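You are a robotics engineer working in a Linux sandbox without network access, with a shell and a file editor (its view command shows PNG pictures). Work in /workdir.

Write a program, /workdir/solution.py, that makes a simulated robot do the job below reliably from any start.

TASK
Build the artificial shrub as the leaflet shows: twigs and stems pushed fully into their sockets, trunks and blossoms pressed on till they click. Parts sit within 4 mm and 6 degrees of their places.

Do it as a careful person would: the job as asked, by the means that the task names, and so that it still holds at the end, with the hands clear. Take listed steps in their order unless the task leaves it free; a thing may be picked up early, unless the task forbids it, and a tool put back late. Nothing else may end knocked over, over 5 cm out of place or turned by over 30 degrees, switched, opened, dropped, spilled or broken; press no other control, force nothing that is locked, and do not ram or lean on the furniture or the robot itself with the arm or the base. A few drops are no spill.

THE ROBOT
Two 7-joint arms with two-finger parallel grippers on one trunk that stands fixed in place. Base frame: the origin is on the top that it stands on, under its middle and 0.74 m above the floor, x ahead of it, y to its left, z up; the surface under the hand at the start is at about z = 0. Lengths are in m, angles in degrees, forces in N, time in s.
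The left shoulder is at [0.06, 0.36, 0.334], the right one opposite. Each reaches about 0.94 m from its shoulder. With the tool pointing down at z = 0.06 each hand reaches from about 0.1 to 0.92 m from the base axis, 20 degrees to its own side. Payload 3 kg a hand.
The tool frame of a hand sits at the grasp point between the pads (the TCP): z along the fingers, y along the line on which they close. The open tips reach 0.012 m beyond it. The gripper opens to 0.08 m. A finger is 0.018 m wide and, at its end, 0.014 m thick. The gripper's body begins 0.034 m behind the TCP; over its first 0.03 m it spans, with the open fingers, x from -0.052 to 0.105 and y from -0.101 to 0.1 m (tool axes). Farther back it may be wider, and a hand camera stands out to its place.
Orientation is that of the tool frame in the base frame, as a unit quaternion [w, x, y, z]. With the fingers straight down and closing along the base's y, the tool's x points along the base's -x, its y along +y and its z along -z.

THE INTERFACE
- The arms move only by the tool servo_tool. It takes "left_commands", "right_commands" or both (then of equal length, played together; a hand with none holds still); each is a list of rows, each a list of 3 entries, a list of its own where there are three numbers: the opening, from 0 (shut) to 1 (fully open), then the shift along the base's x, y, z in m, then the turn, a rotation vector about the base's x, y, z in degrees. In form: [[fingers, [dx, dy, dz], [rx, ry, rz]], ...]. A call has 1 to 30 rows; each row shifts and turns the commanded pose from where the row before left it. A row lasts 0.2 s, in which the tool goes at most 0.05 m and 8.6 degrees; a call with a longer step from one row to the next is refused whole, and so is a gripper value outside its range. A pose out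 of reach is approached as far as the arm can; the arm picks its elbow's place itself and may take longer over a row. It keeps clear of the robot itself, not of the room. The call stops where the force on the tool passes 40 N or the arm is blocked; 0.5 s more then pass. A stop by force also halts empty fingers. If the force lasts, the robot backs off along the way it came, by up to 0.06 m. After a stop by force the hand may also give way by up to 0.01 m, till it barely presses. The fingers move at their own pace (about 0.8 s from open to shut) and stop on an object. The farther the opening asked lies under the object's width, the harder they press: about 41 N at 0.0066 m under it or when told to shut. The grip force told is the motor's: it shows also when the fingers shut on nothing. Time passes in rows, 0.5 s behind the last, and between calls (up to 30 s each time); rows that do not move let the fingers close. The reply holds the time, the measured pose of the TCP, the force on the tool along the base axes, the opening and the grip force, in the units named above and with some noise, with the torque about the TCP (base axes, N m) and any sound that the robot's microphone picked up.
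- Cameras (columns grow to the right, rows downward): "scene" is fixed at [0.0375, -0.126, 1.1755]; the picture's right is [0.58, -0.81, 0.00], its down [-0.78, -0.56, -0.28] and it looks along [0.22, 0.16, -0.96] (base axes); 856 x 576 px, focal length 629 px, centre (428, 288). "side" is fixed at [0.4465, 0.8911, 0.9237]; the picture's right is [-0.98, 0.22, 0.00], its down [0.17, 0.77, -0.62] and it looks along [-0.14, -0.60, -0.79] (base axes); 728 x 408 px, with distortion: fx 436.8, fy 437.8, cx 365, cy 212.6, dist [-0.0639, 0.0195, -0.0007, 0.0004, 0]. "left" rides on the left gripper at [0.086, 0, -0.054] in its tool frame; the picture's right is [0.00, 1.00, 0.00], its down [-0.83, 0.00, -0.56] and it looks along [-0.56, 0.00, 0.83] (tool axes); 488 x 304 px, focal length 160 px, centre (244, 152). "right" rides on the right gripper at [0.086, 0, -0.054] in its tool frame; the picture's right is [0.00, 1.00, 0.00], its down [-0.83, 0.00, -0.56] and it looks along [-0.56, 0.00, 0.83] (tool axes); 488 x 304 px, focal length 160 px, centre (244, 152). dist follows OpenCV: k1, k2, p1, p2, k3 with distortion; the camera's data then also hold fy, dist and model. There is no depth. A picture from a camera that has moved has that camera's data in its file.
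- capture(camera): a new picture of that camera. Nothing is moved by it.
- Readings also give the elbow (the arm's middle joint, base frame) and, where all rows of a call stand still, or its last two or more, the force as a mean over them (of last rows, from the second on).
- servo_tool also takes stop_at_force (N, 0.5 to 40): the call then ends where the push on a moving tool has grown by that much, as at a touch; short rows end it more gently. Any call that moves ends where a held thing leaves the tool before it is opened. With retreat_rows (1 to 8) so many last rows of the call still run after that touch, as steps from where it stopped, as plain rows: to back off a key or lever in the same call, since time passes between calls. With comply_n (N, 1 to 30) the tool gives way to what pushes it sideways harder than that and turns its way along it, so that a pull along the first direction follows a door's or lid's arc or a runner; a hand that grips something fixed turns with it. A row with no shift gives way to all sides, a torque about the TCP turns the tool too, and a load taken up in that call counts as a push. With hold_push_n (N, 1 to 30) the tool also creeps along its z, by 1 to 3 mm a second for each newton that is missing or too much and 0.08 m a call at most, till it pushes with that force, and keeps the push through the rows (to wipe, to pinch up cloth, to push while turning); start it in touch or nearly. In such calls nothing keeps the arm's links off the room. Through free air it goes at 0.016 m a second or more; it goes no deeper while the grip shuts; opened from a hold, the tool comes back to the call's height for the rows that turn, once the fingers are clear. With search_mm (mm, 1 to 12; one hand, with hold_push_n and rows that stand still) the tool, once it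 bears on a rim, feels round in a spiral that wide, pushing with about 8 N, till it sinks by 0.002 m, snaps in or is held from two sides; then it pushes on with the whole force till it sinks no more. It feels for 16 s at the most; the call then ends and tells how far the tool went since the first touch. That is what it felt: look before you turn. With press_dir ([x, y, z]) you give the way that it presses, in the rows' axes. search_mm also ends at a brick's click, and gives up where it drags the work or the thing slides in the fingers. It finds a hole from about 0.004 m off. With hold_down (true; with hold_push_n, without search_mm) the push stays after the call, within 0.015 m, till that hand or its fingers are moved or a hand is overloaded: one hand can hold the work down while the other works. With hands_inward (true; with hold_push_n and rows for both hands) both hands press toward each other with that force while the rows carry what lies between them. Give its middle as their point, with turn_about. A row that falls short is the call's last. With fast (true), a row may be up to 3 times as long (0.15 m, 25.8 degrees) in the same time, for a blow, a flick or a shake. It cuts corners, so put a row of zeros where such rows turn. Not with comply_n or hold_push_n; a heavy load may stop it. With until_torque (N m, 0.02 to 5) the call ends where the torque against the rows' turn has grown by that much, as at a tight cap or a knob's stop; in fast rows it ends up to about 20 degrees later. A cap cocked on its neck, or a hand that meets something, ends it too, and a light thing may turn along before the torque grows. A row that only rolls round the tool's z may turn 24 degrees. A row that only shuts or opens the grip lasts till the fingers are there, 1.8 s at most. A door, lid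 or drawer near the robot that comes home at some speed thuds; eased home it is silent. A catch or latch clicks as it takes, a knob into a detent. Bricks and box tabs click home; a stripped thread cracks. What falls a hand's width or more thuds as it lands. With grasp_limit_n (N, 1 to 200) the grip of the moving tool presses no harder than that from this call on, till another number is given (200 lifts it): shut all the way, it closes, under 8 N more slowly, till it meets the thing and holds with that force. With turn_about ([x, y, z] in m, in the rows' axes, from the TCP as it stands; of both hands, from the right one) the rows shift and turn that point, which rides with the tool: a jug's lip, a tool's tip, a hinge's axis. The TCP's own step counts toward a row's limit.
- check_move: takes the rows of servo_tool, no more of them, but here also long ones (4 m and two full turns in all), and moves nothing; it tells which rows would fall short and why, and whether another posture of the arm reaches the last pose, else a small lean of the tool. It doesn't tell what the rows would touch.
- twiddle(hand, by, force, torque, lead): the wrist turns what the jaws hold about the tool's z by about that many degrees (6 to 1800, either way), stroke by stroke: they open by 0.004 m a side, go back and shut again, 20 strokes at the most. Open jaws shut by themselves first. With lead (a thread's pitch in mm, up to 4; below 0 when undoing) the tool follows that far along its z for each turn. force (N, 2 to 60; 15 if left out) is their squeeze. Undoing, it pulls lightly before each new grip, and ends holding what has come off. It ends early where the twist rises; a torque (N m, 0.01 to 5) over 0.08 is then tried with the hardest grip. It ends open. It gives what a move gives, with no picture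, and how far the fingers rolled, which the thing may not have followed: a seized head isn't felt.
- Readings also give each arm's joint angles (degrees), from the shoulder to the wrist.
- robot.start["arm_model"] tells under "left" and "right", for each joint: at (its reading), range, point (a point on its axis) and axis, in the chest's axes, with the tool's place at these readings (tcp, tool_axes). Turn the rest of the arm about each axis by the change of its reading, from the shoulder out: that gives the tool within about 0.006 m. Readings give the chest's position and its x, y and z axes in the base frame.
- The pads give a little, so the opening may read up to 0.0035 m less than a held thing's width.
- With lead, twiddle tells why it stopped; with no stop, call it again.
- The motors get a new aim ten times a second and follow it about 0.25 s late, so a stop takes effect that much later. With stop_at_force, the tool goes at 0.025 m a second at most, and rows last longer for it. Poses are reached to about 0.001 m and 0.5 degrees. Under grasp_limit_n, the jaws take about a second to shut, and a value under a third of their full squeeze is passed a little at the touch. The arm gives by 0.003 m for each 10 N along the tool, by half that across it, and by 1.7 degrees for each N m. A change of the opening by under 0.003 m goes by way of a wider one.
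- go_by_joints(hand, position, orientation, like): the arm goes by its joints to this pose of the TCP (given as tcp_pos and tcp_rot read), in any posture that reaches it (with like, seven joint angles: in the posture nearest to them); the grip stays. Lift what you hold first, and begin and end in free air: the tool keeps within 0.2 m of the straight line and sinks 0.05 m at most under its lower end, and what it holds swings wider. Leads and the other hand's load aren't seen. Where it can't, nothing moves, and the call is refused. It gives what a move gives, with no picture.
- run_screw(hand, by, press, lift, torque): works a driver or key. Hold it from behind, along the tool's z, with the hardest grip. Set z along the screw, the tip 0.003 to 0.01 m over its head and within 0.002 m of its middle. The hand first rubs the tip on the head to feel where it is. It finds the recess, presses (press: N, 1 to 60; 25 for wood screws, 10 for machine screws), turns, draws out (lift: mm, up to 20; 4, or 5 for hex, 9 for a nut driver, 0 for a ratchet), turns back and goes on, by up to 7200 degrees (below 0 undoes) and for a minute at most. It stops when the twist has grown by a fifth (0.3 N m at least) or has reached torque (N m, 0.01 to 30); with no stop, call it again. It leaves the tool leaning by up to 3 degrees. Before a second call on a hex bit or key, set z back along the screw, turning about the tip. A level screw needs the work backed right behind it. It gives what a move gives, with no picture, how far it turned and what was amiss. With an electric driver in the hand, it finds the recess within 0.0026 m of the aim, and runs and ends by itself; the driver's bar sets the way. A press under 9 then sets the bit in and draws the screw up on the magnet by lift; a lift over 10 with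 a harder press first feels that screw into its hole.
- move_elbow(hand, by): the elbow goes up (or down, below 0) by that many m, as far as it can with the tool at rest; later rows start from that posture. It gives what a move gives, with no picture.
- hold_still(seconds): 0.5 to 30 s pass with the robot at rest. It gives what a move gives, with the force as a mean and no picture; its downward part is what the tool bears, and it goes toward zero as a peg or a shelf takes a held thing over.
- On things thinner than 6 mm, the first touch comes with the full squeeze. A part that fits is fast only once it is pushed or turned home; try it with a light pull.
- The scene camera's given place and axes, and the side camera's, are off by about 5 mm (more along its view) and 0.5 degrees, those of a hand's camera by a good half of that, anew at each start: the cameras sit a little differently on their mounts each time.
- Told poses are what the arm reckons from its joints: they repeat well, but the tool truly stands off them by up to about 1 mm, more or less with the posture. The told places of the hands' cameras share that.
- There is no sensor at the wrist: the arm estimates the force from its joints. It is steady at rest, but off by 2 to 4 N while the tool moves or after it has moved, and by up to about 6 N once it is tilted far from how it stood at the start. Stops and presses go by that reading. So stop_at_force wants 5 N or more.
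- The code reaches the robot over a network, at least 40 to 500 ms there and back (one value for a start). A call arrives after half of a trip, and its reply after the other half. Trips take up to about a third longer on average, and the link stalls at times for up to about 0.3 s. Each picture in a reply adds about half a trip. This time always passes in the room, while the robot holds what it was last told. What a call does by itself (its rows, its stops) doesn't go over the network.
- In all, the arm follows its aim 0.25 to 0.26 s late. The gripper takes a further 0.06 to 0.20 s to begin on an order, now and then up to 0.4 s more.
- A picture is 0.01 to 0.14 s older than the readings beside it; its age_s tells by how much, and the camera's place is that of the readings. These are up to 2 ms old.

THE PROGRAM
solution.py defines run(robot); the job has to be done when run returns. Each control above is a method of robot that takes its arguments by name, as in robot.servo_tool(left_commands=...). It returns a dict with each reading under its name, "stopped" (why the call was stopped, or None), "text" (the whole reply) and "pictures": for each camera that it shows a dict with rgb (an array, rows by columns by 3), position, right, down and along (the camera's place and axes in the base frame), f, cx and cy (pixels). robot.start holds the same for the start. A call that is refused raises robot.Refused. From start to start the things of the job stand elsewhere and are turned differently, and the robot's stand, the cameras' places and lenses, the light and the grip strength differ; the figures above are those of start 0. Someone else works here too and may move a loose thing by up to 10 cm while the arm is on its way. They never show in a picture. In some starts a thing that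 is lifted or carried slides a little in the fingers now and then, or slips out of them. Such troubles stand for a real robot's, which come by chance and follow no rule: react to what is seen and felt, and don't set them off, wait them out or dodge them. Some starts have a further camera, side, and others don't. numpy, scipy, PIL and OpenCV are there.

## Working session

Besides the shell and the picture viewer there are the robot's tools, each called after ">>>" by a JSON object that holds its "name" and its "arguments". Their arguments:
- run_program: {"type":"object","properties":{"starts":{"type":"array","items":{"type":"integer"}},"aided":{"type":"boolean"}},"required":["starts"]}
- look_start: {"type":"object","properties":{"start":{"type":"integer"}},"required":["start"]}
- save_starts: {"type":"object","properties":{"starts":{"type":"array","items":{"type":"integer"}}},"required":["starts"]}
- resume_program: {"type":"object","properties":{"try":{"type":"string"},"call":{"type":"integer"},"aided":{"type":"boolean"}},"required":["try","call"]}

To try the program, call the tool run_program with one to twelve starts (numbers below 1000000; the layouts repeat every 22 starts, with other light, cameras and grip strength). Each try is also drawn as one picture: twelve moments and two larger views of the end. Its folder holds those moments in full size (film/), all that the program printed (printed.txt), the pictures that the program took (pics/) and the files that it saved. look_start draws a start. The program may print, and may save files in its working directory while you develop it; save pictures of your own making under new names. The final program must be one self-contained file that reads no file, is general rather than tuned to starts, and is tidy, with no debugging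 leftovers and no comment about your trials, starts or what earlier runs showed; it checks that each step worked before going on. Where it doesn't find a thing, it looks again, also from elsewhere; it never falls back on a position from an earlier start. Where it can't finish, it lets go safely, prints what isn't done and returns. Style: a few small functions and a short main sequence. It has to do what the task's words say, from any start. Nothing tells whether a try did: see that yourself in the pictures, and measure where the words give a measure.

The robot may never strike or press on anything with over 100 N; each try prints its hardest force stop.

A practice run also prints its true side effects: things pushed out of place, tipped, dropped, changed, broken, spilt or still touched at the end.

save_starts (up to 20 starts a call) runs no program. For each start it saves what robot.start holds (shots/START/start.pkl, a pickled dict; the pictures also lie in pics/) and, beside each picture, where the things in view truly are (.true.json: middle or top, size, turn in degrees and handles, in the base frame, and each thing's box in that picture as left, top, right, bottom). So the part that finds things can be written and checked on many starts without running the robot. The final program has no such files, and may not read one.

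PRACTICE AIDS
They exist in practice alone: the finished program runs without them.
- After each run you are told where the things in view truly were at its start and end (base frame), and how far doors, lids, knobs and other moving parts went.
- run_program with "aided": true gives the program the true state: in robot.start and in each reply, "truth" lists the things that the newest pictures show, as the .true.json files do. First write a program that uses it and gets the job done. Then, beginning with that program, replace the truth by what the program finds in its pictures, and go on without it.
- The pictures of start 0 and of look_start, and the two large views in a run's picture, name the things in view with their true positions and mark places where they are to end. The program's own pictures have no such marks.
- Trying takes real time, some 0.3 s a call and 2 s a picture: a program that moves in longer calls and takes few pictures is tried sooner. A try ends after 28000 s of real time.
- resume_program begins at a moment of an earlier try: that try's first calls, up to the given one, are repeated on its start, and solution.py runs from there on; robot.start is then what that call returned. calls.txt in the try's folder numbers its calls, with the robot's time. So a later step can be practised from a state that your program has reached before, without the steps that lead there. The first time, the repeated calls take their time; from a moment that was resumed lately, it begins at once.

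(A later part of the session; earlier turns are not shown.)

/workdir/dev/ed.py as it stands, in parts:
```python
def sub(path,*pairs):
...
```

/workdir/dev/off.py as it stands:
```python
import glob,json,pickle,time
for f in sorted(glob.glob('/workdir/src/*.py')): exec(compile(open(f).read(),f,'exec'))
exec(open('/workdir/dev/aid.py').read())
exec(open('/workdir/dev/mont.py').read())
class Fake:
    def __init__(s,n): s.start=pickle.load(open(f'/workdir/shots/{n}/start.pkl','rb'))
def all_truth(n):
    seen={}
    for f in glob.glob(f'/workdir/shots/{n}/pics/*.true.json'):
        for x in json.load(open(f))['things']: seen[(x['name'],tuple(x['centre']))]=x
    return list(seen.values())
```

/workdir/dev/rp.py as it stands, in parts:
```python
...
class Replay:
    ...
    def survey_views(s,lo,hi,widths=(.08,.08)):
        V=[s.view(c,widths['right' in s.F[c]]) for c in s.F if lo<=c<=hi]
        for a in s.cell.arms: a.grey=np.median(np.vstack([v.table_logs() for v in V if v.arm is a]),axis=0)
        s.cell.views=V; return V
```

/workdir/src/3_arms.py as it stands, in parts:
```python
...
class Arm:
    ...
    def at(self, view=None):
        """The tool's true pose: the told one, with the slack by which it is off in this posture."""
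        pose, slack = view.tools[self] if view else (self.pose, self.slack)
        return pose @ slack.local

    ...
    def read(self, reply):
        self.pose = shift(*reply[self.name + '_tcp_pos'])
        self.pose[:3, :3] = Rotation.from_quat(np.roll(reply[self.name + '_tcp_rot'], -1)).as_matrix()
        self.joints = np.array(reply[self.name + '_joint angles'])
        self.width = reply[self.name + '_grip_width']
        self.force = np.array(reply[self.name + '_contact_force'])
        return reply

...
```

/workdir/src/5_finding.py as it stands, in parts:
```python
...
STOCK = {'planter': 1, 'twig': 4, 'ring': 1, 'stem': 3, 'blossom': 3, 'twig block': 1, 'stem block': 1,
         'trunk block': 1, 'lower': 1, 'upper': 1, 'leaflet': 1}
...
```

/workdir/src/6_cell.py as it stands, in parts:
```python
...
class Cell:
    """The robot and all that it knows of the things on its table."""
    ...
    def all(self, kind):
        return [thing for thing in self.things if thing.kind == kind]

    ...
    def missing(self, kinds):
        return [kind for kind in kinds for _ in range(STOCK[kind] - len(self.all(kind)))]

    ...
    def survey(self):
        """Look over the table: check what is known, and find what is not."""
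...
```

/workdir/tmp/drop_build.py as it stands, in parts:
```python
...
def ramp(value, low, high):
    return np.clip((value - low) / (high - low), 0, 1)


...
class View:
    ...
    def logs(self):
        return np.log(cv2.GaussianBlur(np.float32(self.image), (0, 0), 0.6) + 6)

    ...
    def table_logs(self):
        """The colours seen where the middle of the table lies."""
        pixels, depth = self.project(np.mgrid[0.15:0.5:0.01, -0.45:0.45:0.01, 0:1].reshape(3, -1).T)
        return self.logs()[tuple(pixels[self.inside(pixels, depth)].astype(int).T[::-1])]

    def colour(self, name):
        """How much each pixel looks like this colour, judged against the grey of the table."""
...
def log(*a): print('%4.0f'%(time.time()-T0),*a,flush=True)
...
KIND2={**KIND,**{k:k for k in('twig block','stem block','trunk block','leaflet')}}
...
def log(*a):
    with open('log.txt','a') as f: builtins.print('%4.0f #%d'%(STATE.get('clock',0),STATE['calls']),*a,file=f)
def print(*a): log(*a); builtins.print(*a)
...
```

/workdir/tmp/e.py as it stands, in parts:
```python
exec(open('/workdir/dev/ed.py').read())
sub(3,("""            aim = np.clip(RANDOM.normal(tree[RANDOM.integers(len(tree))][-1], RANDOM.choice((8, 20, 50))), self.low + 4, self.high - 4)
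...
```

```bash
cd /workdir; cat src/4_vision*; cat src/2_parts*; cat dev/sv.py
```

```text
# ---------------------------------------------------------------- seeing

# Shares of a thing's outline that have to lie on edges in the pictures.
FAINT, PLAIN, FAIR, CLEAR = 0.15, 0.3, 0.4, 0.55


def ramp(value, low, high):
    return np.clip((value - low) / (high - low), 0, 1)


def sample(image, pixels):
    pixels = np.asarray(pixels, np.float32) - 0.5
    return cv2.remap(np.float32(image), pixels[..., 0], pixels[..., 1], cv2.INTER_LINEAR, borderMode=cv2.BORDER_REPLICATE)


def overlaps(pixels, window):
    return ((pixels.max(-2) > window[0]) & (pixels.min(-2) < window[1])).all(-1)


class View:
    """A picture of a hand's camera, with where the robot was when it was taken."""

    def __init__(self, picture, arm, arms):
        self.arm, self.focal = arm, picture['f']
        self.centre = np.array([picture['cx'], picture['cy']])
        self.tools, self.camera = {a: (a.pose, a.slack) for a in arms}, arm.camera
        self.image = picture['rgb']
        self.size = np.array(self.image.shape[1::-1])
        self.balls = np.vstack([POLE] + [a.all_balls(a.joints) for a in arms])
        self.colours = None

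    def logs(self):
        return np.log(cv2.GaussianBlur(np.float32(self.image), (0, 0), 0.6) + 6)

    def project(self, points):
        """Pixels and depths of points."""
        local = carry(inverse(self.camera.at(self)), points)
        return self.centre + self.focal * local[..., :2] / np.maximum(local[..., 2:], 0.005), local[..., 2]

    def inside(self, pixels, depth):
        return (depth > 0.02) & (pixels > 3).all(-1) & (pixels < self.size - 3).all(-1)

    def table_logs(self):
        """The colours seen where the middle of the table lies."""
        pixels, depth = self.project(np.mgrid[0.15:0.5:0.01, -0.45:0.45:0.01, 0:1].reshape(3, -1).T)
        return self.logs()[tuple(pixels[self.inside(pixels, depth)].astype(int).T[::-1])]

    def colour(self, name):
        """How much each pixel looks like this colour, judged against the grey of the table."""
        if self.colours is None:
            red, green, blue = np.moveaxis(self.logs() - self.arm.grey, 2, 0)
            u, v, light = red - green, blue - green, (red + green + blue) / 3
            warm = ramp(np.minimum(u, -v), 0.04, 0.13)
            green, pink, brown = ramp(-u - 0.35 * v, 0.08, 0.24), ramp(u + v, 0.2, 0.45), warm * ramp(u - 0.2 * light, 0.16, 0.27)
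            colours = {'green': green, 'pink': pink, 'warm': warm, 'grey': 1 - np.max([green, pink, warm], axis=0),
                       'bark': brown - 0.7 * cv2.morphologyEx(brown, cv2.MORPH_OPEN, np.ones((25, 25))),
                       'yellow': ramp(-v, 0.2, 0.5), 'black': ramp(light, -0.3, -2.5),
                       'ink': ramp(cv2.medianBlur(np.uint8(light * 50 + 190), 15) - (light * 50 + 190), 1, 8)}
            self.colours = {key: np.uint8(255 * value) for key, value in colours.items()}
        return self.colours[name] / np.float32(255)

    def robot_pieces(self, window):
        """The outlines of the balls that stand for the robot."""
        rays, radii = self.balls[:, :3] - self.camera.at(self)[:3, 3], self.balls[:, 3] + 0.002
        distance = np.linalg.norm(rays, axis=1)
        side = np.cross(rays, (0.3, 0.5, 0.8))
        axes = np.stack([side, np.cross(rays / distance[:, None], side)], 1) / np.linalg.norm(side, axis=1)[:, None, None]
        widths = radii / np.sqrt(np.maximum(1 - (radii / distance) ** 2, 0.1))
        pixels, depth = self.project(self.balls[:, None, :3] + CIRCLE @ axes * widths[:, None, None])
        shown = overlaps(pixels, window) & (depth.max(1) > 0.02) & (distance > np.maximum(radii, 0.035))
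        return [(distance[i], None, 'hand' if distance[i] < 0.14 else 'arm', None, cv2.convexHull(np.float32(pixels[i]))[:, 0])
                for i in np.flatnonzero(shown)]

    def draw(self, things, window=None):
        """The pieces of the things from far to near, and a double-size map of which one each pixel shows."""
        window = (0, self.size) if window is None else window
        pieces, eye = self.robot_pieces(window), self.camera.at(self)[:3, 3]
        for thing in things:
            points = carry(thing.at(self), CORNERS[thing.kind])
            pixels, depth = self.project(points)
            if not overlaps(pixels, window):
                continue
            distance = np.linalg.norm(points - eye, axis=1)
            for (colour, corners), end in zip(SHAPES[thing.kind], ENDS[thing.kind]):
                own = np.s_[end - len(corners):end]
                if depth[own].min() > 0.012 and corners[:, 2].max() > thing.sunk:
                    hull = cv2.convexHull(pixels[own].astype(np.float32), returnPoints=False)[:, 0]
                    far = distance[own].mean() if thing.kind in PARTS else distance[own].max()
                    pieces.append((far, thing, colour, corners[hull], pixels[own][hull]))
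        pieces.sort(key=lambda piece: -piece[0])
        labels = np.full(2 * self.size[::-1], -1, np.int16)
        for i, piece in enumerate(pieces):
            cv2.fillConvexPoly(labels, np.round(piece[4] * 16 - 4).astype(np.int32), i, shift=3)
        return pieces, labels

    def outlines(self, wanted, things):
        """For each wanted thing, its visible outline: points in its frame, normals in the picture, and colours."""
        pixels, depth = self.project(np.vstack([carry(thing.at(self), CORNERS[thing.kind]) for thing in wanted]))
        pixels = pixels[self.inside(pixels, depth)]
        if not len(pixels):
            return []
        pieces, labels = self.draw(things, (pixels.min(0) - 9, pixels.max(0) + 9))
        colours = np.array([piece[2] for piece in pieces] + ['table'])
        found = {}
        for i, (_, thing, colour, corners, pixels) in enumerate(pieces):
            if thing not in wanted:
                continue
            sides = np.roll(pixels, -1, 0) - pixels
            lengths = np.linalg.norm(sides, axis=1) + 1e-9
            at = np.interp(np.arange(0.7, lengths.sum(), 1.5), np.r_[0, lengths.cumsum()], np.arange(len(sides) + 1))
            side, part = at.astype(int), at[:, None] % 1
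            points = corners[side] + part * (np.roll(corners, -1, 0) - corners)[side]
            normals = (sides[:, ::-1] * (1, -1) / lengths[:, None])[side]
            where, depth = self.project(carry(thing.at(self), points))
            shown = self.inside(where, depth)
            within, beyond, farther = (labels[tuple(((where + d * normals) * 2 * shown[:, None]).astype(int).T[::-1])]
                                       for d in (-0.7, 0.7, 1.8))
            shown &= (colours[within] == colour) & (beyond < i)
            for label in (beyond, farther):
                shown &= (colours[label] != colour) & (colours[label] != 'hand')
            found.setdefault((thing, colour), []).append(np.c_[points, normals][shown])
        return [(thing, colour, np.vstack(rows)) for (thing, colour), rows in found.items() if sum(map(len, rows))]

    def edges(self, pixels, normals, colour, reach):
        """How far along each normal the edge of a patch of this colour lies, and how plain it is."""
        offsets = np.arange(-reach - 2, reach + 2.1, 0.5)
        lines = pixels[:, None] + offsets[:, None] * normals[:, None]
        aside = 0.7 * normals[:, None, ::-1] * (1, -1)
        values = np.mean(np.split(sample(self.image, np.vstack([lines + aside, lines - aside])), 2), axis=0)
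        alike = sample(self.colour('warm' if colour in ('brown', 'wood') else colour), lines)
        step = values[:, 5:-3] - values[:, 3:-5]
        contrast = np.linalg.norm(step, axis=2)
        score = contrast / (values[:, :-8] + values[:, 8:] + 50).mean(2)
        score *= (0.15 + alike[:, 1:-7]) * (1.3 - alike[:, 7:-1]) * np.exp(-0.5 * (offsets[4:-4] / reach) ** 2)
        if colour in ('brown', 'green', 'black'):
            score *= np.where(step.sum(2) > 0, 1, 0.3)
        peak = (contrast[:, 1:-1] >= contrast[:, :-2]) & (contrast[:, 1:-1] > contrast[:, 2:])
        score = score[:, 1:-1] * peak
        row, best = np.arange(len(score)), score.argmax(1)
        before, top, after = (contrast[row, best + k] for k in range(3))
        fraction = np.clip((before - after) / (before - 2 * top + after - 1e-6) / 2, -0.5, 0.5)
        return offsets[5:-5][best] + fraction / 2, ramp(score[row, best], 0.02, 0.16)


def fit(views, wanted, things, free, reaches=(6, 4, 3, 2, 2), with_slack=True):
    """Move the free frames till the outlines of the wanted things lie on the edges in the views.

    free gives, for each frame, how far it may be off along and about its own axes, in mm and degrees.
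    Returns the share of the outline that has an edge on it.
    """
    slacks = {slack: (0.5, 0.1) for view in views for _, slack in view.tools.values() if with_slack}
    free = {**slacks, **free}
    spread = np.concatenate([np.r_[np.ones(3) * mm / 1000, np.ones(3) * np.radians(deg)] for mm, deg in free.values()])
    slots = {frame: np.s_[6 * i:6 * i + 6] for i, frame in enumerate(free)}
    moved = np.concatenate([np.zeros(6) if f.home is None else twist_of(inverse(f.home) @ f.local) for f in free]) / spread
    for reach in reaches:
        rows, misses, weights = [np.empty((0, len(spread)))], [[]], [[]]
        for view in views:
            eye = view.camera.at(view)
            for thing, colour, outline in view.outlines(wanted, things):
                points, normals = carry(thing.at(view), outline[:, :3]), outline[:, 3:]
                pixels, depth = view.project(points)
                miss, weight = view.edges(pixels, normals, colour, reach)
                slope = np.c_[normals * view.focal, -(normals * (pixels - view.centre)).sum(1)] / depth[:, None] @ eye[:3, :3].T
                row = np.zeros((len(points), len(spread)))
                for sign, start in ((1, thing), (-1, view.camera)):
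                    for frame, pose in start.chain(view):
                        if frame in slots:
                            row[:, slots[frame]] += sign * np.hstack([slope @ pose[:3, :3],
                                                                      np.cross(points - pose[:3, 3], slope) @ pose[:3, :3]])
                rows.append(row * spread)
                misses.append(miss)
                weights.append(weight)
        rows, misses, weights = np.vstack(rows), np.concatenate(misses), np.concatenate(weights)
        step = np.zeros(len(spread))
        for width in (2, 1, 0.5, 0.35):
            weighted = rows.T * weights / (1 + ((misses - rows @ step) / (width * reach)) ** 2) ** 2
            normal = weighted @ rows + np.eye(len(spread))
            step = np.linalg.solve(normal, weighted @ misses - moved)
        moved += step
        for frame, slot in slots.items():
            twist = (step * spread)[slot]
            frame.local = frame.local @ shift(*twist[:3]) @ turn(twist[3:], np.degrees(1))
    return (weights * (np.abs(misses - rows @ step) < 0.9)).sum() / (len(weights) + 20)


def settle(views, thing, things, guesses=(), spread=(4, 6), enough=CLEAR):
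    """Fit a thing from its own pose, and while that is poor from each guess and from around the best.

    Returns the share of its outline that the views bear out.
    """
    def attempt(local):
        thing.local = local
        return fit(views, thing.with_riders(things), things, {thing: spread}, (4, 3, 2), with_slack=False), thing.local

    def best():
        return max(tried, key=lambda result: result[0] + 0.05 * (result is tried[0]))

    tried = [attempt(thing.local)]
    tried += (attempt(guess) for guess in guesses if best()[0] < enough)
    middle = shift(*CLOUDS[thing.kind].mean(0))
    for scale in np.linspace(0, 1, 4):
        if 0.1 < best()[0] < CLEAR:
            move, spin = RANDOM.normal(0, scale, (2, 3))
            tried.append(attempt(best()[1] @ middle @ shift(*move * spread[0] / 2000) @ turn(spin, spread[1]) @ inverse(middle)))
    log('    settle', thing.kind, np.round([t[0] for t in tried], 2))  #dbg
    share, thing.local = best()
    return share


def spins_of(thing):
    """The poses that a twig or stem would have if it were turned about its axis."""
    return [thing.local @ turn(Z, spin) for spin in (20, -20, 40, -40, 60, -60, 80, -80) if thing.kind in LEAFY]


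# ---------------------------------------------------------------- the parts
# Each part's frame has its origin at the lower end and z along its axis.

def branch(heading, lean, radius, height):
    """Frame at the mouth of a socket, with z pointing out of it."""
    return turn(Z, heading) @ shift(radius, 0, height) @ turn(Y, lean)


def sockets(mouths):
    return [piece for mouth in mouths for piece in
            (('brown', tube(-35, 6.7, 0, 7.85, mouth)), ('black', tube(0, 4.3, 0.05, 4.3, mouth)))]


TWIG_MOUTHS = [branch(h, 62, 0.0349, 0.0546) for h in (0, 180)] + [branch(h, 52, 0.0309, 0.088) for h in (90, 270)]
STEM_MOUTHS = [branch(h, 48, 0.0294, 0.0504) for h in (0, 180)] + [shift(z=0.0797)]
PAGE = shift(y=-0.0965) @ turn(X, -29.5)
FIGURES = [(x, 9, (102, 152)) for x in (-152, -50, 51)] + [(-100, 12, (18, 80)), (102, 5, (20, 80)),
                                                          (102, 32, (44, 54)), (43, 38, (90, 96))]
SLOT = box((-6.7, 6.7), (-4.3, 4.3), (80,))
SHAFT = (0, 3.8), (21.6, 3.8), (21.6, 5.9), (45.4, 5.8), (52, 2.7)
FOLIAGE = {'twig': leaves(0, 54, 38.7, 77.2, 24.3, 4.9) + leaves(90, 65.8, 39.5, 98, 27.6, 5.5)
           + leaves(0, 81.4, 37.6, 119.3, 28.7, 5.9) + leaves(90, 95.2, 32.2, 135.4, 27.6, 5.7)
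           + leaves(0, 107.6, 17.5, 153.3, 25.4, 5.4),
           'stem': leaves(0, 52.9, 36, 62.5, 20.1, 3.7) + leaves(90, 59.6, 34.8, 65.7, 19.1, 3.5)}

PARTS = 'ring', 'lower', 'twig', 'upper', 'stem', 'blossom'
KEYED, SQUAT, LEAFY = ('lower', 'upper'), ('ring', 'blossom'), ('twig', 'stem')
SHAPES = {
    'planter': [('grey', tube(0, 55, 66, 67, sides=32)), ('brown', tube(68.5, 61, 68.6, 61, sides=32)),
                ('yellow', tube(68.6, 11.9, 80, 11.9)), ('black', SLOT)]
    + [('grey', piece) for piece in hoop([(61, 68.6), (61, 70), (66.8, 70), (66.8, 66)], 32)],
    'ring': [('green', piece) for piece in hoop([(15.5, 0), (15.5, 13.6), (26.9, 13.6), (29, 8.5), (28, 0)], 16)],
    'lower': [('grey', box((-6.5, 6.5), (-4, 4), (0, 22))), ('black', box((-6.9, 6.9), (-4.4, 4.4), (106,)))]
    + lathe('brown', (22, 11.9), (31, 10.4), (81, 9.6), (86, 11.4), (106, 11.3)) + sockets(TWIG_MOUTHS),
    'upper': [('grey', box((-6.6, 6.6), (-4.1, 4.1), (0, 16))), ('black', tube(0, 4.3, 0.05, 4.3, STEM_MOUTHS[2]))]
    + lathe('brown', (16, 10.3), (22, 9.1), (55, 7.8), (79.7, 7.6)) + sockets(STEM_MOUTHS[:2]),
    'twig': lathe('brown', *SHAFT, (112, 2.7)) + FOLIAGE['twig'],
    'stem': lathe('green', *SHAFT, (73.8, 2.7), (77.4, 5.5), (79.3, 5.5)) + lathe('grey', (79.3, 3), (88.5, 3)) + FOLIAGE['stem'],
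    'blossom': lathe('green', (0, 11.5), (14.6, 11)) + lathe('pink', (14, 18), (17.2, 22.7), (24.1, 16.2))
    + lathe('yellow', (26.2, 4.2), (28, 2.7)),
    'twig block': [('wood', box((x, x + 40), (-25, 25), (0, 26))) for x in range(-160, 160, 40)],
    'stem block': [('wood', box((x, x + 46), (-25, 25), (0, 26))) for x in range(-115, 115, 46)],
    'trunk block': [('wood', box((x, x + 34), (-35, 35), (0, 30))) for x in range(-85, 85, 34)],
    'leaflet': [('grey', carry(PAGE, box((x, x + 35), (0,), (z, z + 38)))) for x in range(-210, 210, 35) for z in range(0, 304, 38)]
    + [('ink', carry(PAGE, box((x - w, x + w), (0,), zs))) for x, w, zs in FIGURES],
}
CLOUDS = {kind: thin_out(np.vstack([fill(c, 0.003) for _, c in shape]), 0.003) for kind, shape in SHAPES.items()}
# Parts that are easily knocked over are given more room.
PADDED = {kind: thin_out(np.vstack([CLOUDS[kind] + 0.005 * way for way in (X, Y, Z, -X, -Y)]), 0.003) for kind in KEYED + LEAFY}
CORNERS = {kind: np.vstack([corners for _, corners in shape]) for kind, shape in SHAPES.items()}
ENDS = {kind: np.cumsum([len(corners) for _, corners in shape]) for kind, shape in SHAPES.items()}
Joint = namedtuple('Joint', 'host seats depth')
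# For each part: what it goes into or onto, its seats there, and over how long a way it is engaged.
JOINTS = {'ring': Joint('planter', [shift(z=0.0668)], 0.0135),
          'lower': Joint('planter', [shift(z=0.0584)], 0.022),
          'twig': Joint('lower', [mouth @ shift(z=-0.0191) for mouth in TWIG_MOUTHS], 0.0202),
          'upper': Joint('lower', [shift(z=0.09)], 0.016),
          'stem': Joint('upper', [mouth @ shift(z=-0.0191) for mouth in STEM_MOUTHS], 0.0202),
          'blossom': Joint('stem', [shift(z=0.0803)], 0.009)}


class Thing(Frame):
    def __init__(self, kind, local, parent=None):
        super().__init__(local, parent)
        self.kind, self.sunk, self.seat, self.tried, self.moves = kind, 0.0, None, [], 0

    def cloud(self, padded=False):
        return carry(self.at(), (PADDED if padded and self.kind in PADDED and not self.parent else CLOUDS)[self.kind])

    def middle(self):
        return carry(self.at(), CLOUDS[self.kind].mean(0))

    def mount(self, seat, spin):
        """Note that the part is in this seat."""
        self.seat, self.parent = seat, seat.parent
        self.local = self.home = seat.local @ turn(Z, spin)
        self.sunk = 0 if self.kind in SQUAT else JOINTS[self.kind].depth + 0.002

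    def loosen(self):
        """Note that the part is neither held nor seated."""
        self.local, self.parent, self.seat, self.home = self.at(), None, None, None

    def stands(self):
        """Whether it stands upright on the table. If so, its pose is made exactly so."""
        if self.parent or abs(self.local[2, 3]) > 0.005 or angle(self.local[:3, 2], Z) > (12 if self.kind in SQUAT else 5):
            return False
        middle = carry(self.local, CLOUDS[self.kind].mean(0)[2] * Z)
        self.local = shift(*middle[:2]) @ turn(Z, np.degrees(np.arctan2(*self.local[1::-1, 0])))
        return True

    def with_riders(self, things):
        """This thing and all that is built on it."""
        return [thing for thing in things if thing is self or self in dict(thing.chain())]


def open_seats(things, kind):
    """The empty seats for a kind of part, on the planter and on what is built already."""
    hosts = [thing for thing in things if thing.kind == JOINTS[kind].host and (thing.seat or thing.kind == 'planter')]
    return [Frame(seat, host) for host in hosts for seat in JOINTS[kind].seats
            if not any(thing.seat and thing.parent is host and thing.seat.local is seat for thing in things)]


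def yet_to_come(things):
    """Stand-ins for the parts that the shrub still lacks."""
    ghosts = []
    for kind in PARTS:
        for seat in open_seats(things + ghosts, kind):
            ghosts.append(Thing(kind, None))
            ghosts[-1].mount(seat, 0)
    return ghosts

# load a survey dump: cell, views
exec(open('/workdir/dev/off.py').read())
exec(open('/workdir/dev/hooks.py').read())
def log(*a): builtins.print(*a) if VERB else 0
VERB=False
def load_sv(path,keep_things=True):
    S,V=pickle.load(open(path,'rb')); r=Fake(0); cell=rebuild(r,S); del cell.survey; arms={a.name:a for a in cell.arms}; cell.views=[]
    for d in V:
        v=View(dict(f=d['f'],cx=d['c'][0],cy=d['c'][1],rgb=cv2.imdecode(d['png'],1)),arms[d['arm']],cell.arms)
        v.balls,v.truth,v.tools=d['balls'],d['truth'],{arms[n]:(p,play()) for n,p in d['tools'].items()}; cell.views.append(v)
    for a,q in zip(cell.arms,S['joints']): a.joints=q
    if not keep_things: cell.things=[]
    return cell
def truths(cell):
    seen=[]
    for v in cell.views[::-1]:
        for t in v.truth:
            if t['name'] in KIND2 and not any(s['name']==t['name'] and np.linalg.norm(np.subtract(s['centre'],t['centre']))<.01 for s in seen) and t['centre'][0]<.8: seen.append(t)
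    return seen
```

```bash
cd /workdir; export OMP_NUM_THREADS=1 OPENBLAS_NUM_THREADS=1; cat > tmp/r3.py <<'E'
exec(open('/workdir/dev/rp.py').read())
R=Replay('086_start152'); cell=R.cell
V=R.survey_views(1,45)
print(len(V),[a.grey for a in cell.arms])
ims=[]
for v in V[::2]:
    ims.append(np.hstack([v.image[...,::-1],cv2.cvtColor(np.uint8(255*v.colour('warm')),cv2.COLOR_GRAY2BGR)]))
cv2.imwrite('/workdir/tmp/a.png',np.vstack([np.hstack(ims[i:i+2]) for i in range(0,len(ims)-1,2)]))
E
python tmp/r3.py
```

```text
16 [array([4.6232, 4.5295, 4.3784], dtype=float32), array([5.316 , 5.2202, 5.0496], dtype=float32)]
```

View /workdir/tmp/a.png

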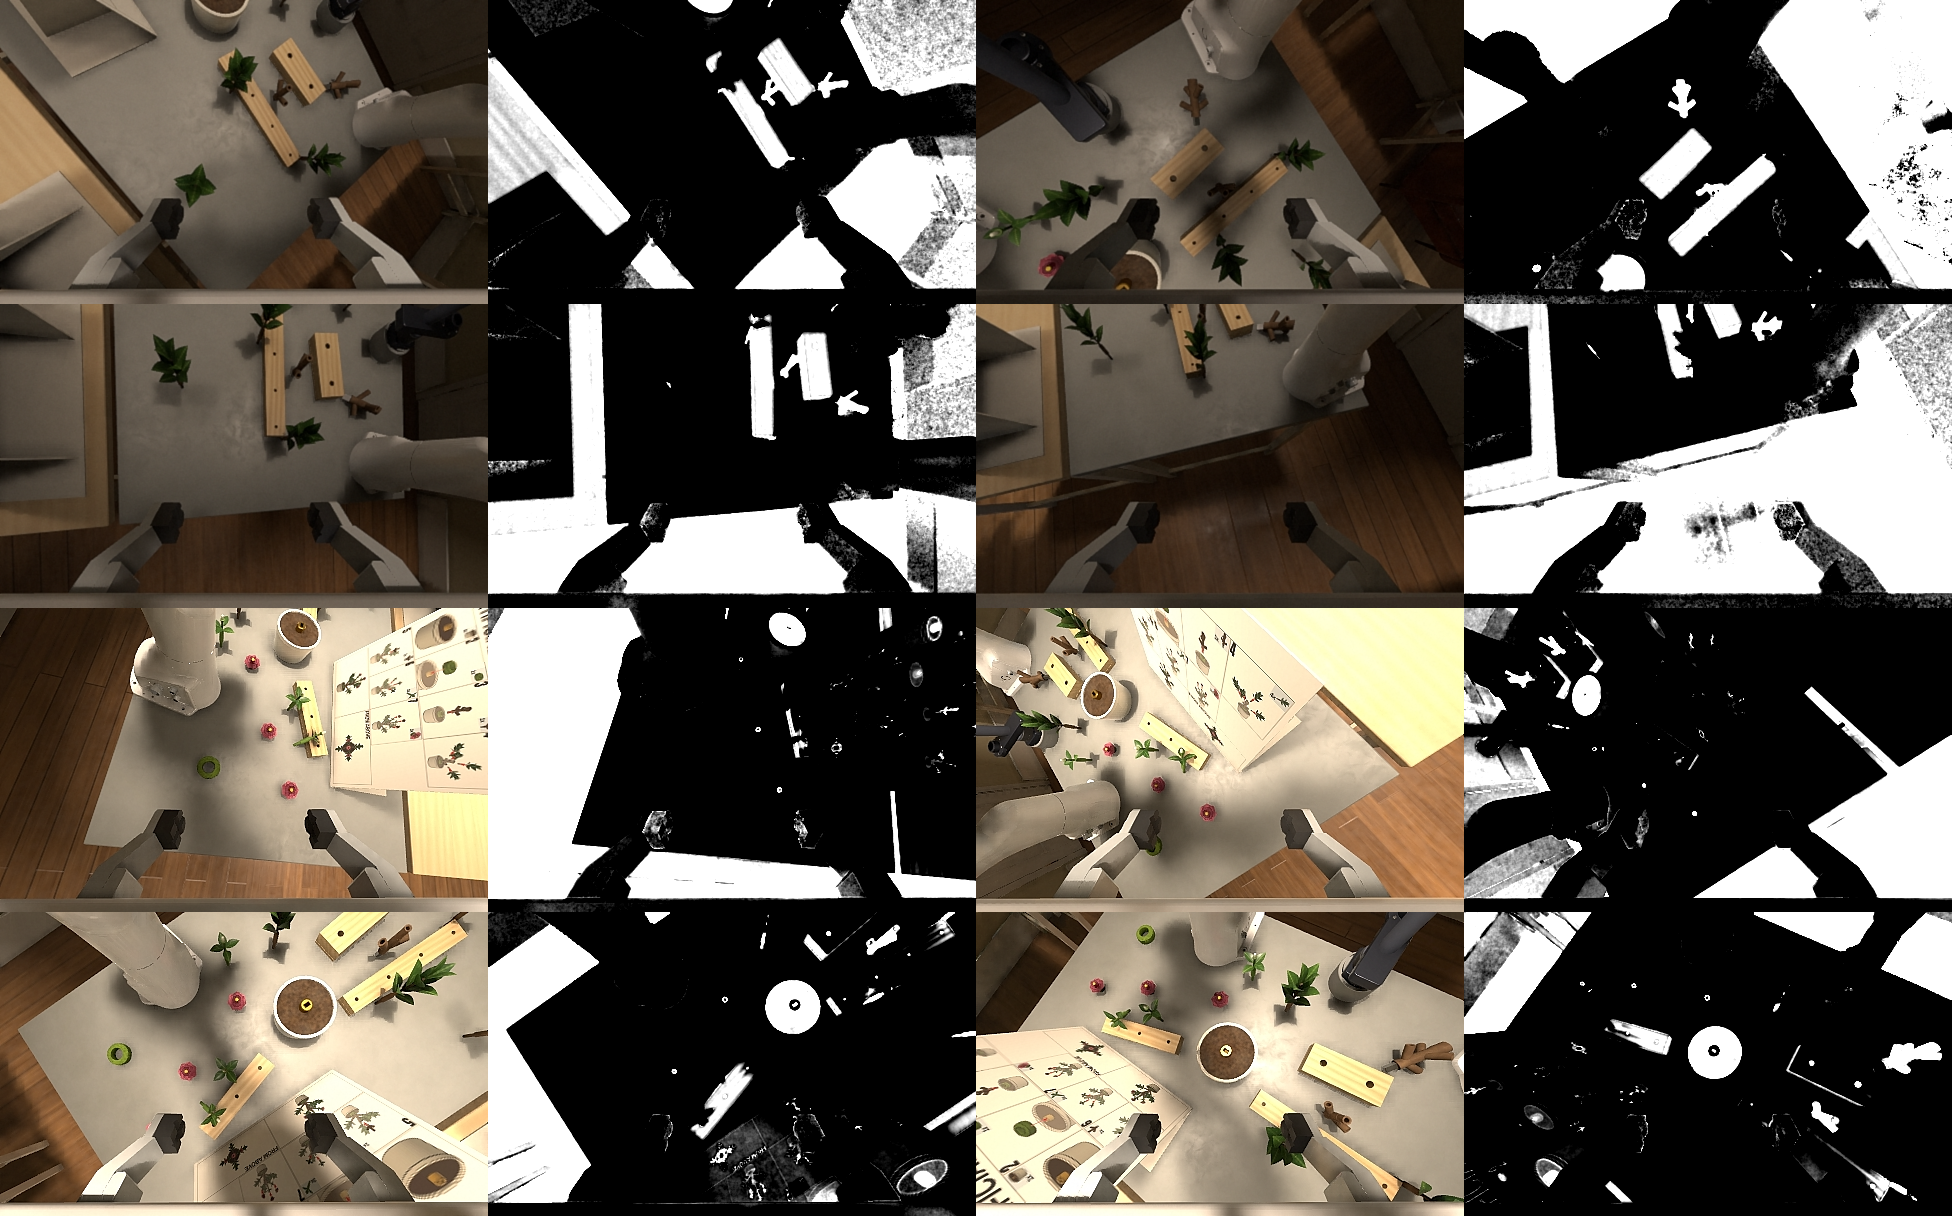

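```bash
cd /workdir; export OMP_NUM_THREADS=1 OPENBLAS_NUM_THREADS=1; ls runs | tail -80 | tr '\n' ' '; cat dev/off.py; cat dev/final.sh; head -60 runs/086_start152/calls.txt | cut -c1-100 | tail -22; cat runs/086_start152/printed.txt | head; ls runs/086_start152
```

```text
075_start97 076_start98 077_start108 077_start109 077_start110 077_start111 077_start112 077_start113 077_start116 077_start117 077_start118 077_start122 077_start124 077_start125 078_start0 078_start1 078_start10 078_start12 078_start14 078_start16 078_start18 078_start2 078_start3 078_start4 078_start5 078_start8 079_start107 079_start114 079_start115 079_start119 079_start120 079_start121 079_start123 079_start126 079_start127 079_start128 079_start129 079_start130 080_start1 081_start4 082_start1 082_start10 082_start13 082_start19 082_start21 082_start4 082_start5 082_start9 083_start13 083_start19 083_start4 083_start9 084_start13 084_start19 084_start4 084_start9 085_start131 085_start132 085_start133 085_start134 085_start135 085_start136 085_start137 085_start138 085_start139 085_start140 085_start141 085_start142 086_start143 086_start144 086_start145 086_start146 086_start147 086_start148 086_start149 086_start150 086_start151 086_start152 086_start153 086_start154 import glob,json,pickle,time
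for f in sorted(glob.glob('/workdir/src/*.py')): exec(compile(open(f).read(),f,'exec'))
exec(open('/workdir/dev/aid.py').read())
exec(open('/workdir/dev/mont.py').read())
class Fake:
    def __init__(s,n): s.start=pickle.load(open(f'/workdir/shots/{n}/start.pkl','rb'))
def all_truth(n):
    seen={}
    for f in glob.glob(f'/workdir/shots/{n}/pics/*.true.json'):
        for x in json.load(open(f))['things']: seen[(x['name'],tuple(x['centre']))]=x
    return list(seen.values())
#!/bin/bash
# final build
cd /workdir; cat src/*.py | grep -v '#dbg$' | sed 's/  #final$//' > solution.py
python3 -c "import ast;ast.parse(open('solution.py').read())"; grep -n 'log(\|check(\|keep(\|#dbg' solution.py | grep -v 'np.log'; wc solution.py
39 51.6 s capture
40 53.7 s go_by_joints
41 53.9 s capture
42 55.5 s go_by_joints
43 57.9 s go_by_joints
44 59.0 s go_by_joints
45 59.3 s capture
46 91.3 s go_by_joints
47 92.5 s go_by_joints
48 92.7 s capture
49 94.2 s go_by_joints
50 96.7 s go_by_joints
51 96.9 s capture
52 100.2 s go_by_joints
53 101.4 s go_by_joints
54 101.7 s capture
55 104.4 s go_by_joints
56 106.5 s go_by_joints
57 109.1 s go_by_joints
58 111.6 s go_by_joints
59 112.7 s go_by_joints
60 112.9 s capture
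Setback: the left arm was stopped.
Setback: the right arm was stopped.
Setback: the left arm fell short.
Setback: the left arm fell short.
The shrub is built.
calls.txt
film
film.png
pics
printed.txt
solution.py
```

```bash
cd /workdir; export OMP_NUM_THREADS=1 OPENBLAS_NUM_THREADS=1; cat > dev/blocks.py <<'E'
# replay the first survey of final-build runs and compare with the truth
import sys
exec(open('/workdir/dev/rp.py').read())
def first_survey(run):
    L=[l.split() for l in open(f'/workdir/runs/{run}/calls.txt')]; caps=[]
    for a,b in zip(L,L[1:]):
        if a[-1]=='capture':
            caps.append(int(a[0]))
            if len(caps)==16 or (len(caps)>10 and float(b[1])-float(a[1])>12): break
    return caps[0],caps[-1]
Cell.fly_over=lambda s:None
yaw=lambda T:np.degrees(np.arctan2(*T[1::-1,0]))
for run in sys.argv[1:]:
    n=int(run.split('start')[1]); R=Replay(run); cell=R.cell; lo,hi=first_survey(run); V=R.survey_views(lo,hi); t0=time.time()
    open_seats=lambda *a:[]
    cell.survey()
    out=[]
    for x in all_truth(n%22):
        if 'block' in x['name'] and x['centre'][0]<.8:
            k=KIND2.get(x['name'],x['name']); c=cell.all(k)
            out.append('%s %s'%(k.split()[0],'%.0f'%(1000*np.linalg.norm(c[0].at()[:2,3]-x['centre'][:2])) if c else 'NONE'))
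    sat=[np.mean([(v.image[...,0]>250).mean() for v in V if v.arm is a]) for a in cell.arms]
    print(run,len(V),'sat %.2f %.2f'%tuple(sat),out,'missing',cell.missing(list(STOCK)),'%.0fs'%(time.time()-t0),flush=True)
E
(python dev/blocks.py $(ls runs | grep '^085_') > tmp/b1.txt 2>&1 &) ; timeout 560 python dev/blocks.py $(ls runs | grep '^086_') > tmp/b2.txt 2>&1; cat tmp/b1.txt tmp/b2.txt | cut -c1-200
```

```text
Traceback (most recent call last):
  File "/workdir/dev/blocks.py", line 23, in <module>
    print(run,len(V),'sat %.2f %.2f'%tuple(sat),out,'missing',cell.missing(list(STOCK)),'%.0fs'%(time.time()-t0),flush=True)
    ~~~~~^^^^^^^^^^^^^^^^^^^^^^^^^^^^^^^^^^^^^^^^^^^^^^^^^^^^^^^^^^^^^^^^^^^^^^^^^^^^^^^^^^^^^^^^^^^^^^^^^^^^^^^^^^^^^^^^^^^
TypeError: print() got an unexpected keyword argument 'flush'
Traceback (most recent call last):
  File "/workdir/dev/blocks.py", line 23, in <module>
    print(run,len(V),'sat %.2f %.2f'%tuple(sat),out,'missing',cell.missing(list(STOCK)),'%.0fs'%(time.time()-t0),flush=True)
    ~~~~~^^^^^^^^^^^^^^^^^^^^^^^^^^^^^^^^^^^^^^^^^^^^^^^^^^^^^^^^^^^^^^^^^^^^^^^^^^^^^^^^^^^^^^^^^^^^^^^^^^^^^^^^^^^^^^^^^^^
TypeError: print() got an unexpected keyword argument 'flush'
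```

```bash
cd /workdir; export OMP_NUM_THREADS=1 OPENBLAS_NUM_THREADS=1; sed -i 's/^    print(run/    builtins.print(run/' dev/blocks.py
(python dev/blocks.py $(ls runs | grep '^085_') > tmp/b1.txt 2>&1 &) ; timeout 560 python dev/blocks.py $(ls runs | grep '^086_') > tmp/b2.txt 2>&1; cat tmp/b1.txt tmp/b2.txt | cut -c1-200
```

```text
085_start131 16 sat 0.00 0.00 ['twig 2'] missing [] 35s
085_start132 16 sat 0.00 0.00 ['stem 0', 'twig 1'] missing [] 34s
085_start133 16 sat 0.00 0.00 ['stem 2', 'twig 5'] missing [] 36s
085_start134 16 sat 0.00 0.00 ['stem 3'] missing [] 34s
085_start135 16 sat 0.00 0.00 ['stem 1'] missing [] 35s
085_start136 16 sat 0.00 0.00 ['stem 2'] missing [] 30s
085_start137 16 sat 0.00 0.00 ['stem 6'] missing [] 41s
085_start138 16 sat 0.00 0.00 ['twig 5'] missing [] 42s
085_start139 16 sat 0.00 0.00 ['twig 2'] missing [] 47s
085_start140 16 sat 0.00 0.00 ['stem 1'] missing [] 47s
085_start141 16 sat 0.00 0.00 ['stem 1'] missing [] 33s
086_start143 16 sat 0.00 0.01 ['twig 6'] missing [] 38s
086_start144 16 sat 0.00 0.01 ['stem 1'] missing [] 37s
086_start145 16 sat 0.00 0.00 ['stem 3'] missing [] 34s
086_start146 16 sat 0.00 0.00 ['twig 1', 'stem 1'] missing [] 45s
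086_start147 16 sat 0.00 0.00 ['stem 3'] missing [] 34s
086_start148 16 sat 0.00 0.01 ['stem 1', 'twig 2'] missing [] 27s
086_start149 16 sat 0.00 0.03 ['twig 6', 'stem 1'] missing [] 36s
086_start150 16 sat 0.00 0.00 ['stem 1', 'twig 5'] missing [] 44s
086_start151 16 sat 0.00 0.00 ['twig 4'] missing [] 35s
086_start152 16 sat 0.00 0.23 ['stem 557'] missing ['twig block', 'trunk block'] 47s
086_start153 16 sat 0.00 0.00 ['twig 3'] missing [] 33s
086_start154 16 sat 0.00 0.00 ['stem 1', 'twig 4'] missing [] 33s
```

```bash
cd /workdir; export OMP_NUM_THREADS=1 OPENBLAS_NUM_THREADS=1; cat dev/ed.py; python - <<'E'
exec(open('/workdir/dev/ed.py').read())
sub(4,('''        """How much each pixel looks like this colour, judged against the grey of the table."""
        if self.colours is None:
            red, green, blue = np.moveaxis(self.logs() - self.arm.grey, 2, 0)
            u, v, light = red - green, blue - green, (red + green + blue) / 3
            warm = ramp(np.minimum(u, -v), 0.04, 0.13)
''','''        """How much each pixel looks like this colour, judged against the grey of the table. Red is the first to burn out."""
        if self.colours is None:
            red, green, blue = np.moveaxis(self.logs() - self.arm.grey, 2, 0)
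            u, v, light = red - green, blue - green, (red + green + blue) / 3
            is_burnt = red + self.arm.grey[0] > np.log(250)
            warm = ramp(np.minimum(u + is_burnt, -v), 0.04, 0.13)
'''))
E
python tmp/r3.py; python dev/blocks.py 086_start152
```

```text
def sub(path,*pairs):
    path='/workdir/src/'+[f for f in __import__('os').listdir('/workdir/src') if f.startswith(str(path))][0]
    s=open(path).read()
    for a,b in pairs:
        if isinstance(a,tuple): a=s[s.index(a[0]):s.index(a[1],s.index(a[0]))]
        assert s.count(a)==1,(path,a,s.count(a))
        s=s.replace(a,b)
    open(path,'w').write(s)
16 [array([4.6232, 4.5295, 4.3784], dtype=float32), array([5.316 , 5.2202, 5.0496], dtype=float32)]
086_start152 16 sat 0.00 0.23 ['stem 3'] missing [] 35s
```

View /workdir/tmp/a.png

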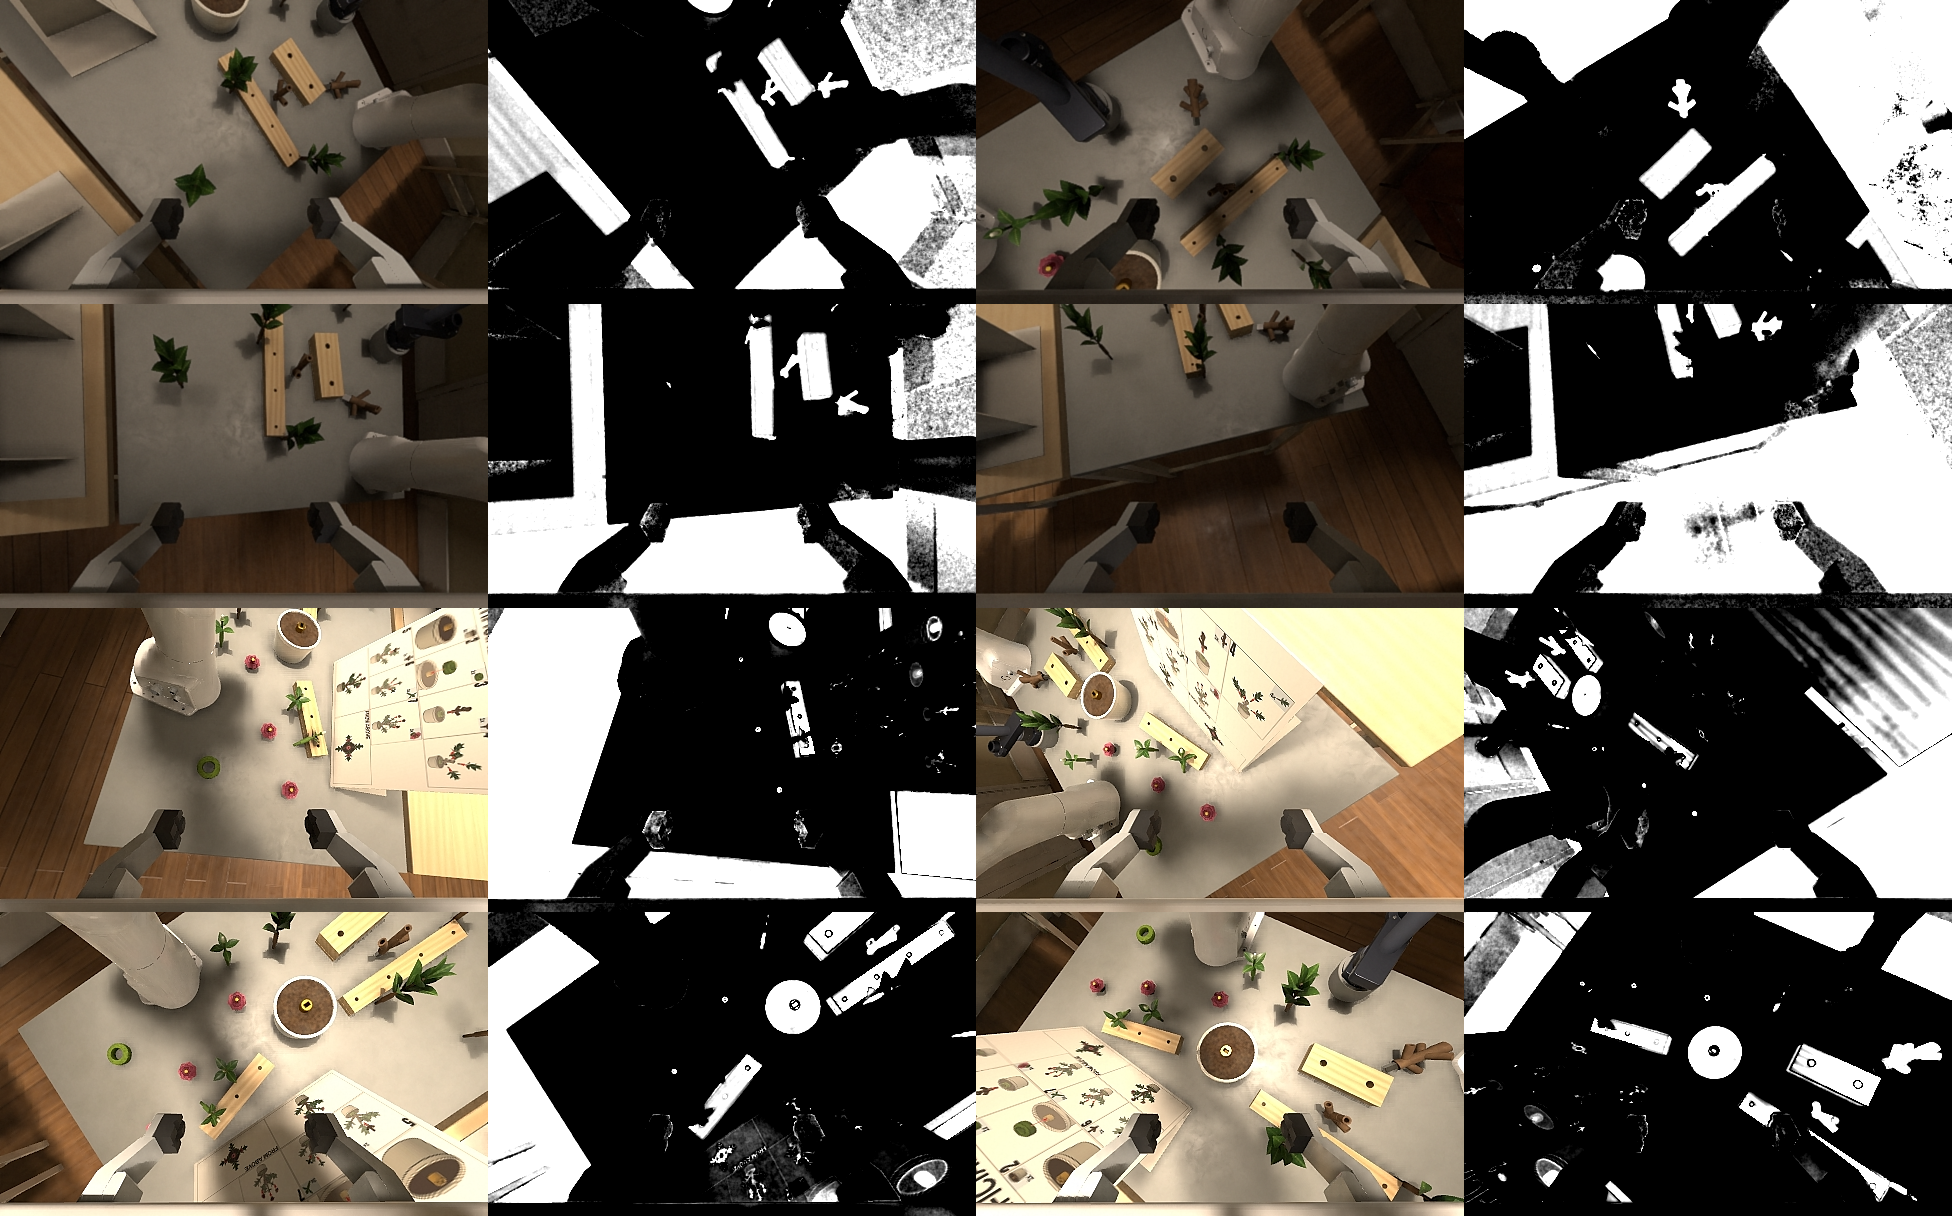

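```bash
cd /workdir; export OMP_NUM_THREADS=1 OPENBLAS_NUM_THREADS=1; python - <<'E'
exec(open('/workdir/dev/ed.py').read())
sub(4,('''            green, pink, brown = ramp(-u - 0.35 * v, 0.08, 0.24), ramp(u + v, 0.2, 0.45), warm * ramp(u - 0.2 * light, 0.16, 0.27)
''','''            green, pink = ramp(-u - is_burnt - 0.35 * v, 0.08, 0.24), ramp(u + v, 0.2, 0.45)
            brown = warm * ramp(u - 0.2 * light, 0.16, 0.27)
'''))
E
python - <<'E'
s=open('/workdir/dev/blocks.py').read()
s=s.replace("V=R.survey_views(lo,hi); t0","""V=R.survey_views(lo,hi)
    if LEVEL:
        for v in V: v.image=np.uint8(np.clip((v.image+np.random.uniform(-.5,.5,v.image.shape))*LEVEL/(np.exp(v.arm.grey[0])-6),0,255))
        for a in cell.arms: a.grey=np.median(np.vstack([v.table_logs() for v in V if v.arm is a]),axis=0)
    t0""").replace("import sys","import sys,os\nLEVEL=float(os.environ.get('LEVEL',0))").replace("'missing',","[int(np.exp(a.grey[0])-6) for a in cell.arms],'missing',")
open('/workdir/dev/blocks.py','w').write(s)
E
(LEVEL=215 python dev/blocks.py 085_start13{1,2,3,4,5,6,7,8,9} 085_start14{0,1} > tmp/b1.txt 2>&1 &) ; LEVEL=215 timeout 560 python dev/blocks.py $(ls runs | grep '^086_') > tmp/b2.txt 2>&1; cat tmp/b1.txt tmp/b2.txt | cut -c1-200
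```

```text
085_start131 16 sat 0.17 0.17 ['twig 7'] [213, 214] missing [] 33s
085_start132 16 sat 0.16 0.17 ['stem 3', 'twig 7'] [213, 214] missing [] 35s
085_start133 16 sat 0.18 0.18 ['stem 1', 'twig 7'] [213, 214] missing [] 35s
085_start134 16 sat 0.15 0.27 ['stem 545'] [214, 213] missing ['twig block'] 45s
085_start135 16 sat 0.15 0.21 ['stem 4'] [213, 214] missing [] 33s
085_start136 16 sat 0.18 0.20 ['stem 534'] [213, 214] missing ['twig block'] 43s
085_start137 16 sat 0.16 0.19 ['stem 8'] [214, 213] missing [] 34s
085_start138 16 sat 0.18 0.24 ['twig 5'] [213, 214] missing [] 44s
085_start139 16 sat 0.15 0.18 ['twig 2'] [214, 214] missing [] 49s
085_start140 16 sat 0.17 0.16 ['stem 3'] [214, 214] missing [] 59s
085_start141 16 sat 0.16 0.17 ['stem 3'] [214, 214] missing [] 35s
086_start143 16 sat 0.17 0.17 ['twig 3'] [214, 214] missing [] 32s
086_start144 16 sat 0.13 0.19 ['stem 2'] [213, 213] missing [] 36s
086_start145 16 sat 0.20 0.21 ['stem 2'] [213, 214] missing [] 33s
086_start146 16 sat 0.17 0.18 ['twig NONE', 'stem 504'] [213, 214] missing ['twig block'] 45s
086_start147 16 sat 0.23 0.33 ['stem 560'] [214, 213] missing ['twig block', 'trunk block'] 47s
086_start148 16 sat 0.21 0.23 ['stem 24', 'twig 2'] [214, 213] missing [] 36s
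086_start149 16 sat 0.26 0.19 ['twig 5', 'stem NONE'] [213, 214] missing ['stem block'] 45s
086_start150 16 sat 0.17 0.21 ['stem 11', 'twig 2'] [214, 214] missing [] 35s
086_start151 16 sat 0.15 0.19 ['twig 4'] [214, 214] missing [] 36s
086_start152 16 sat 0.15 0.29 ['stem NONE'] [214, 213] missing ['stem block'] 44s
086_start153 16 sat 0.13 0.18 ['twig 7'] [213, 214] missing [] 35s
086_start154 16 sat 0.17 0.14 ['stem 3', 'twig 2'] [213, 214] missing [] 33s
```

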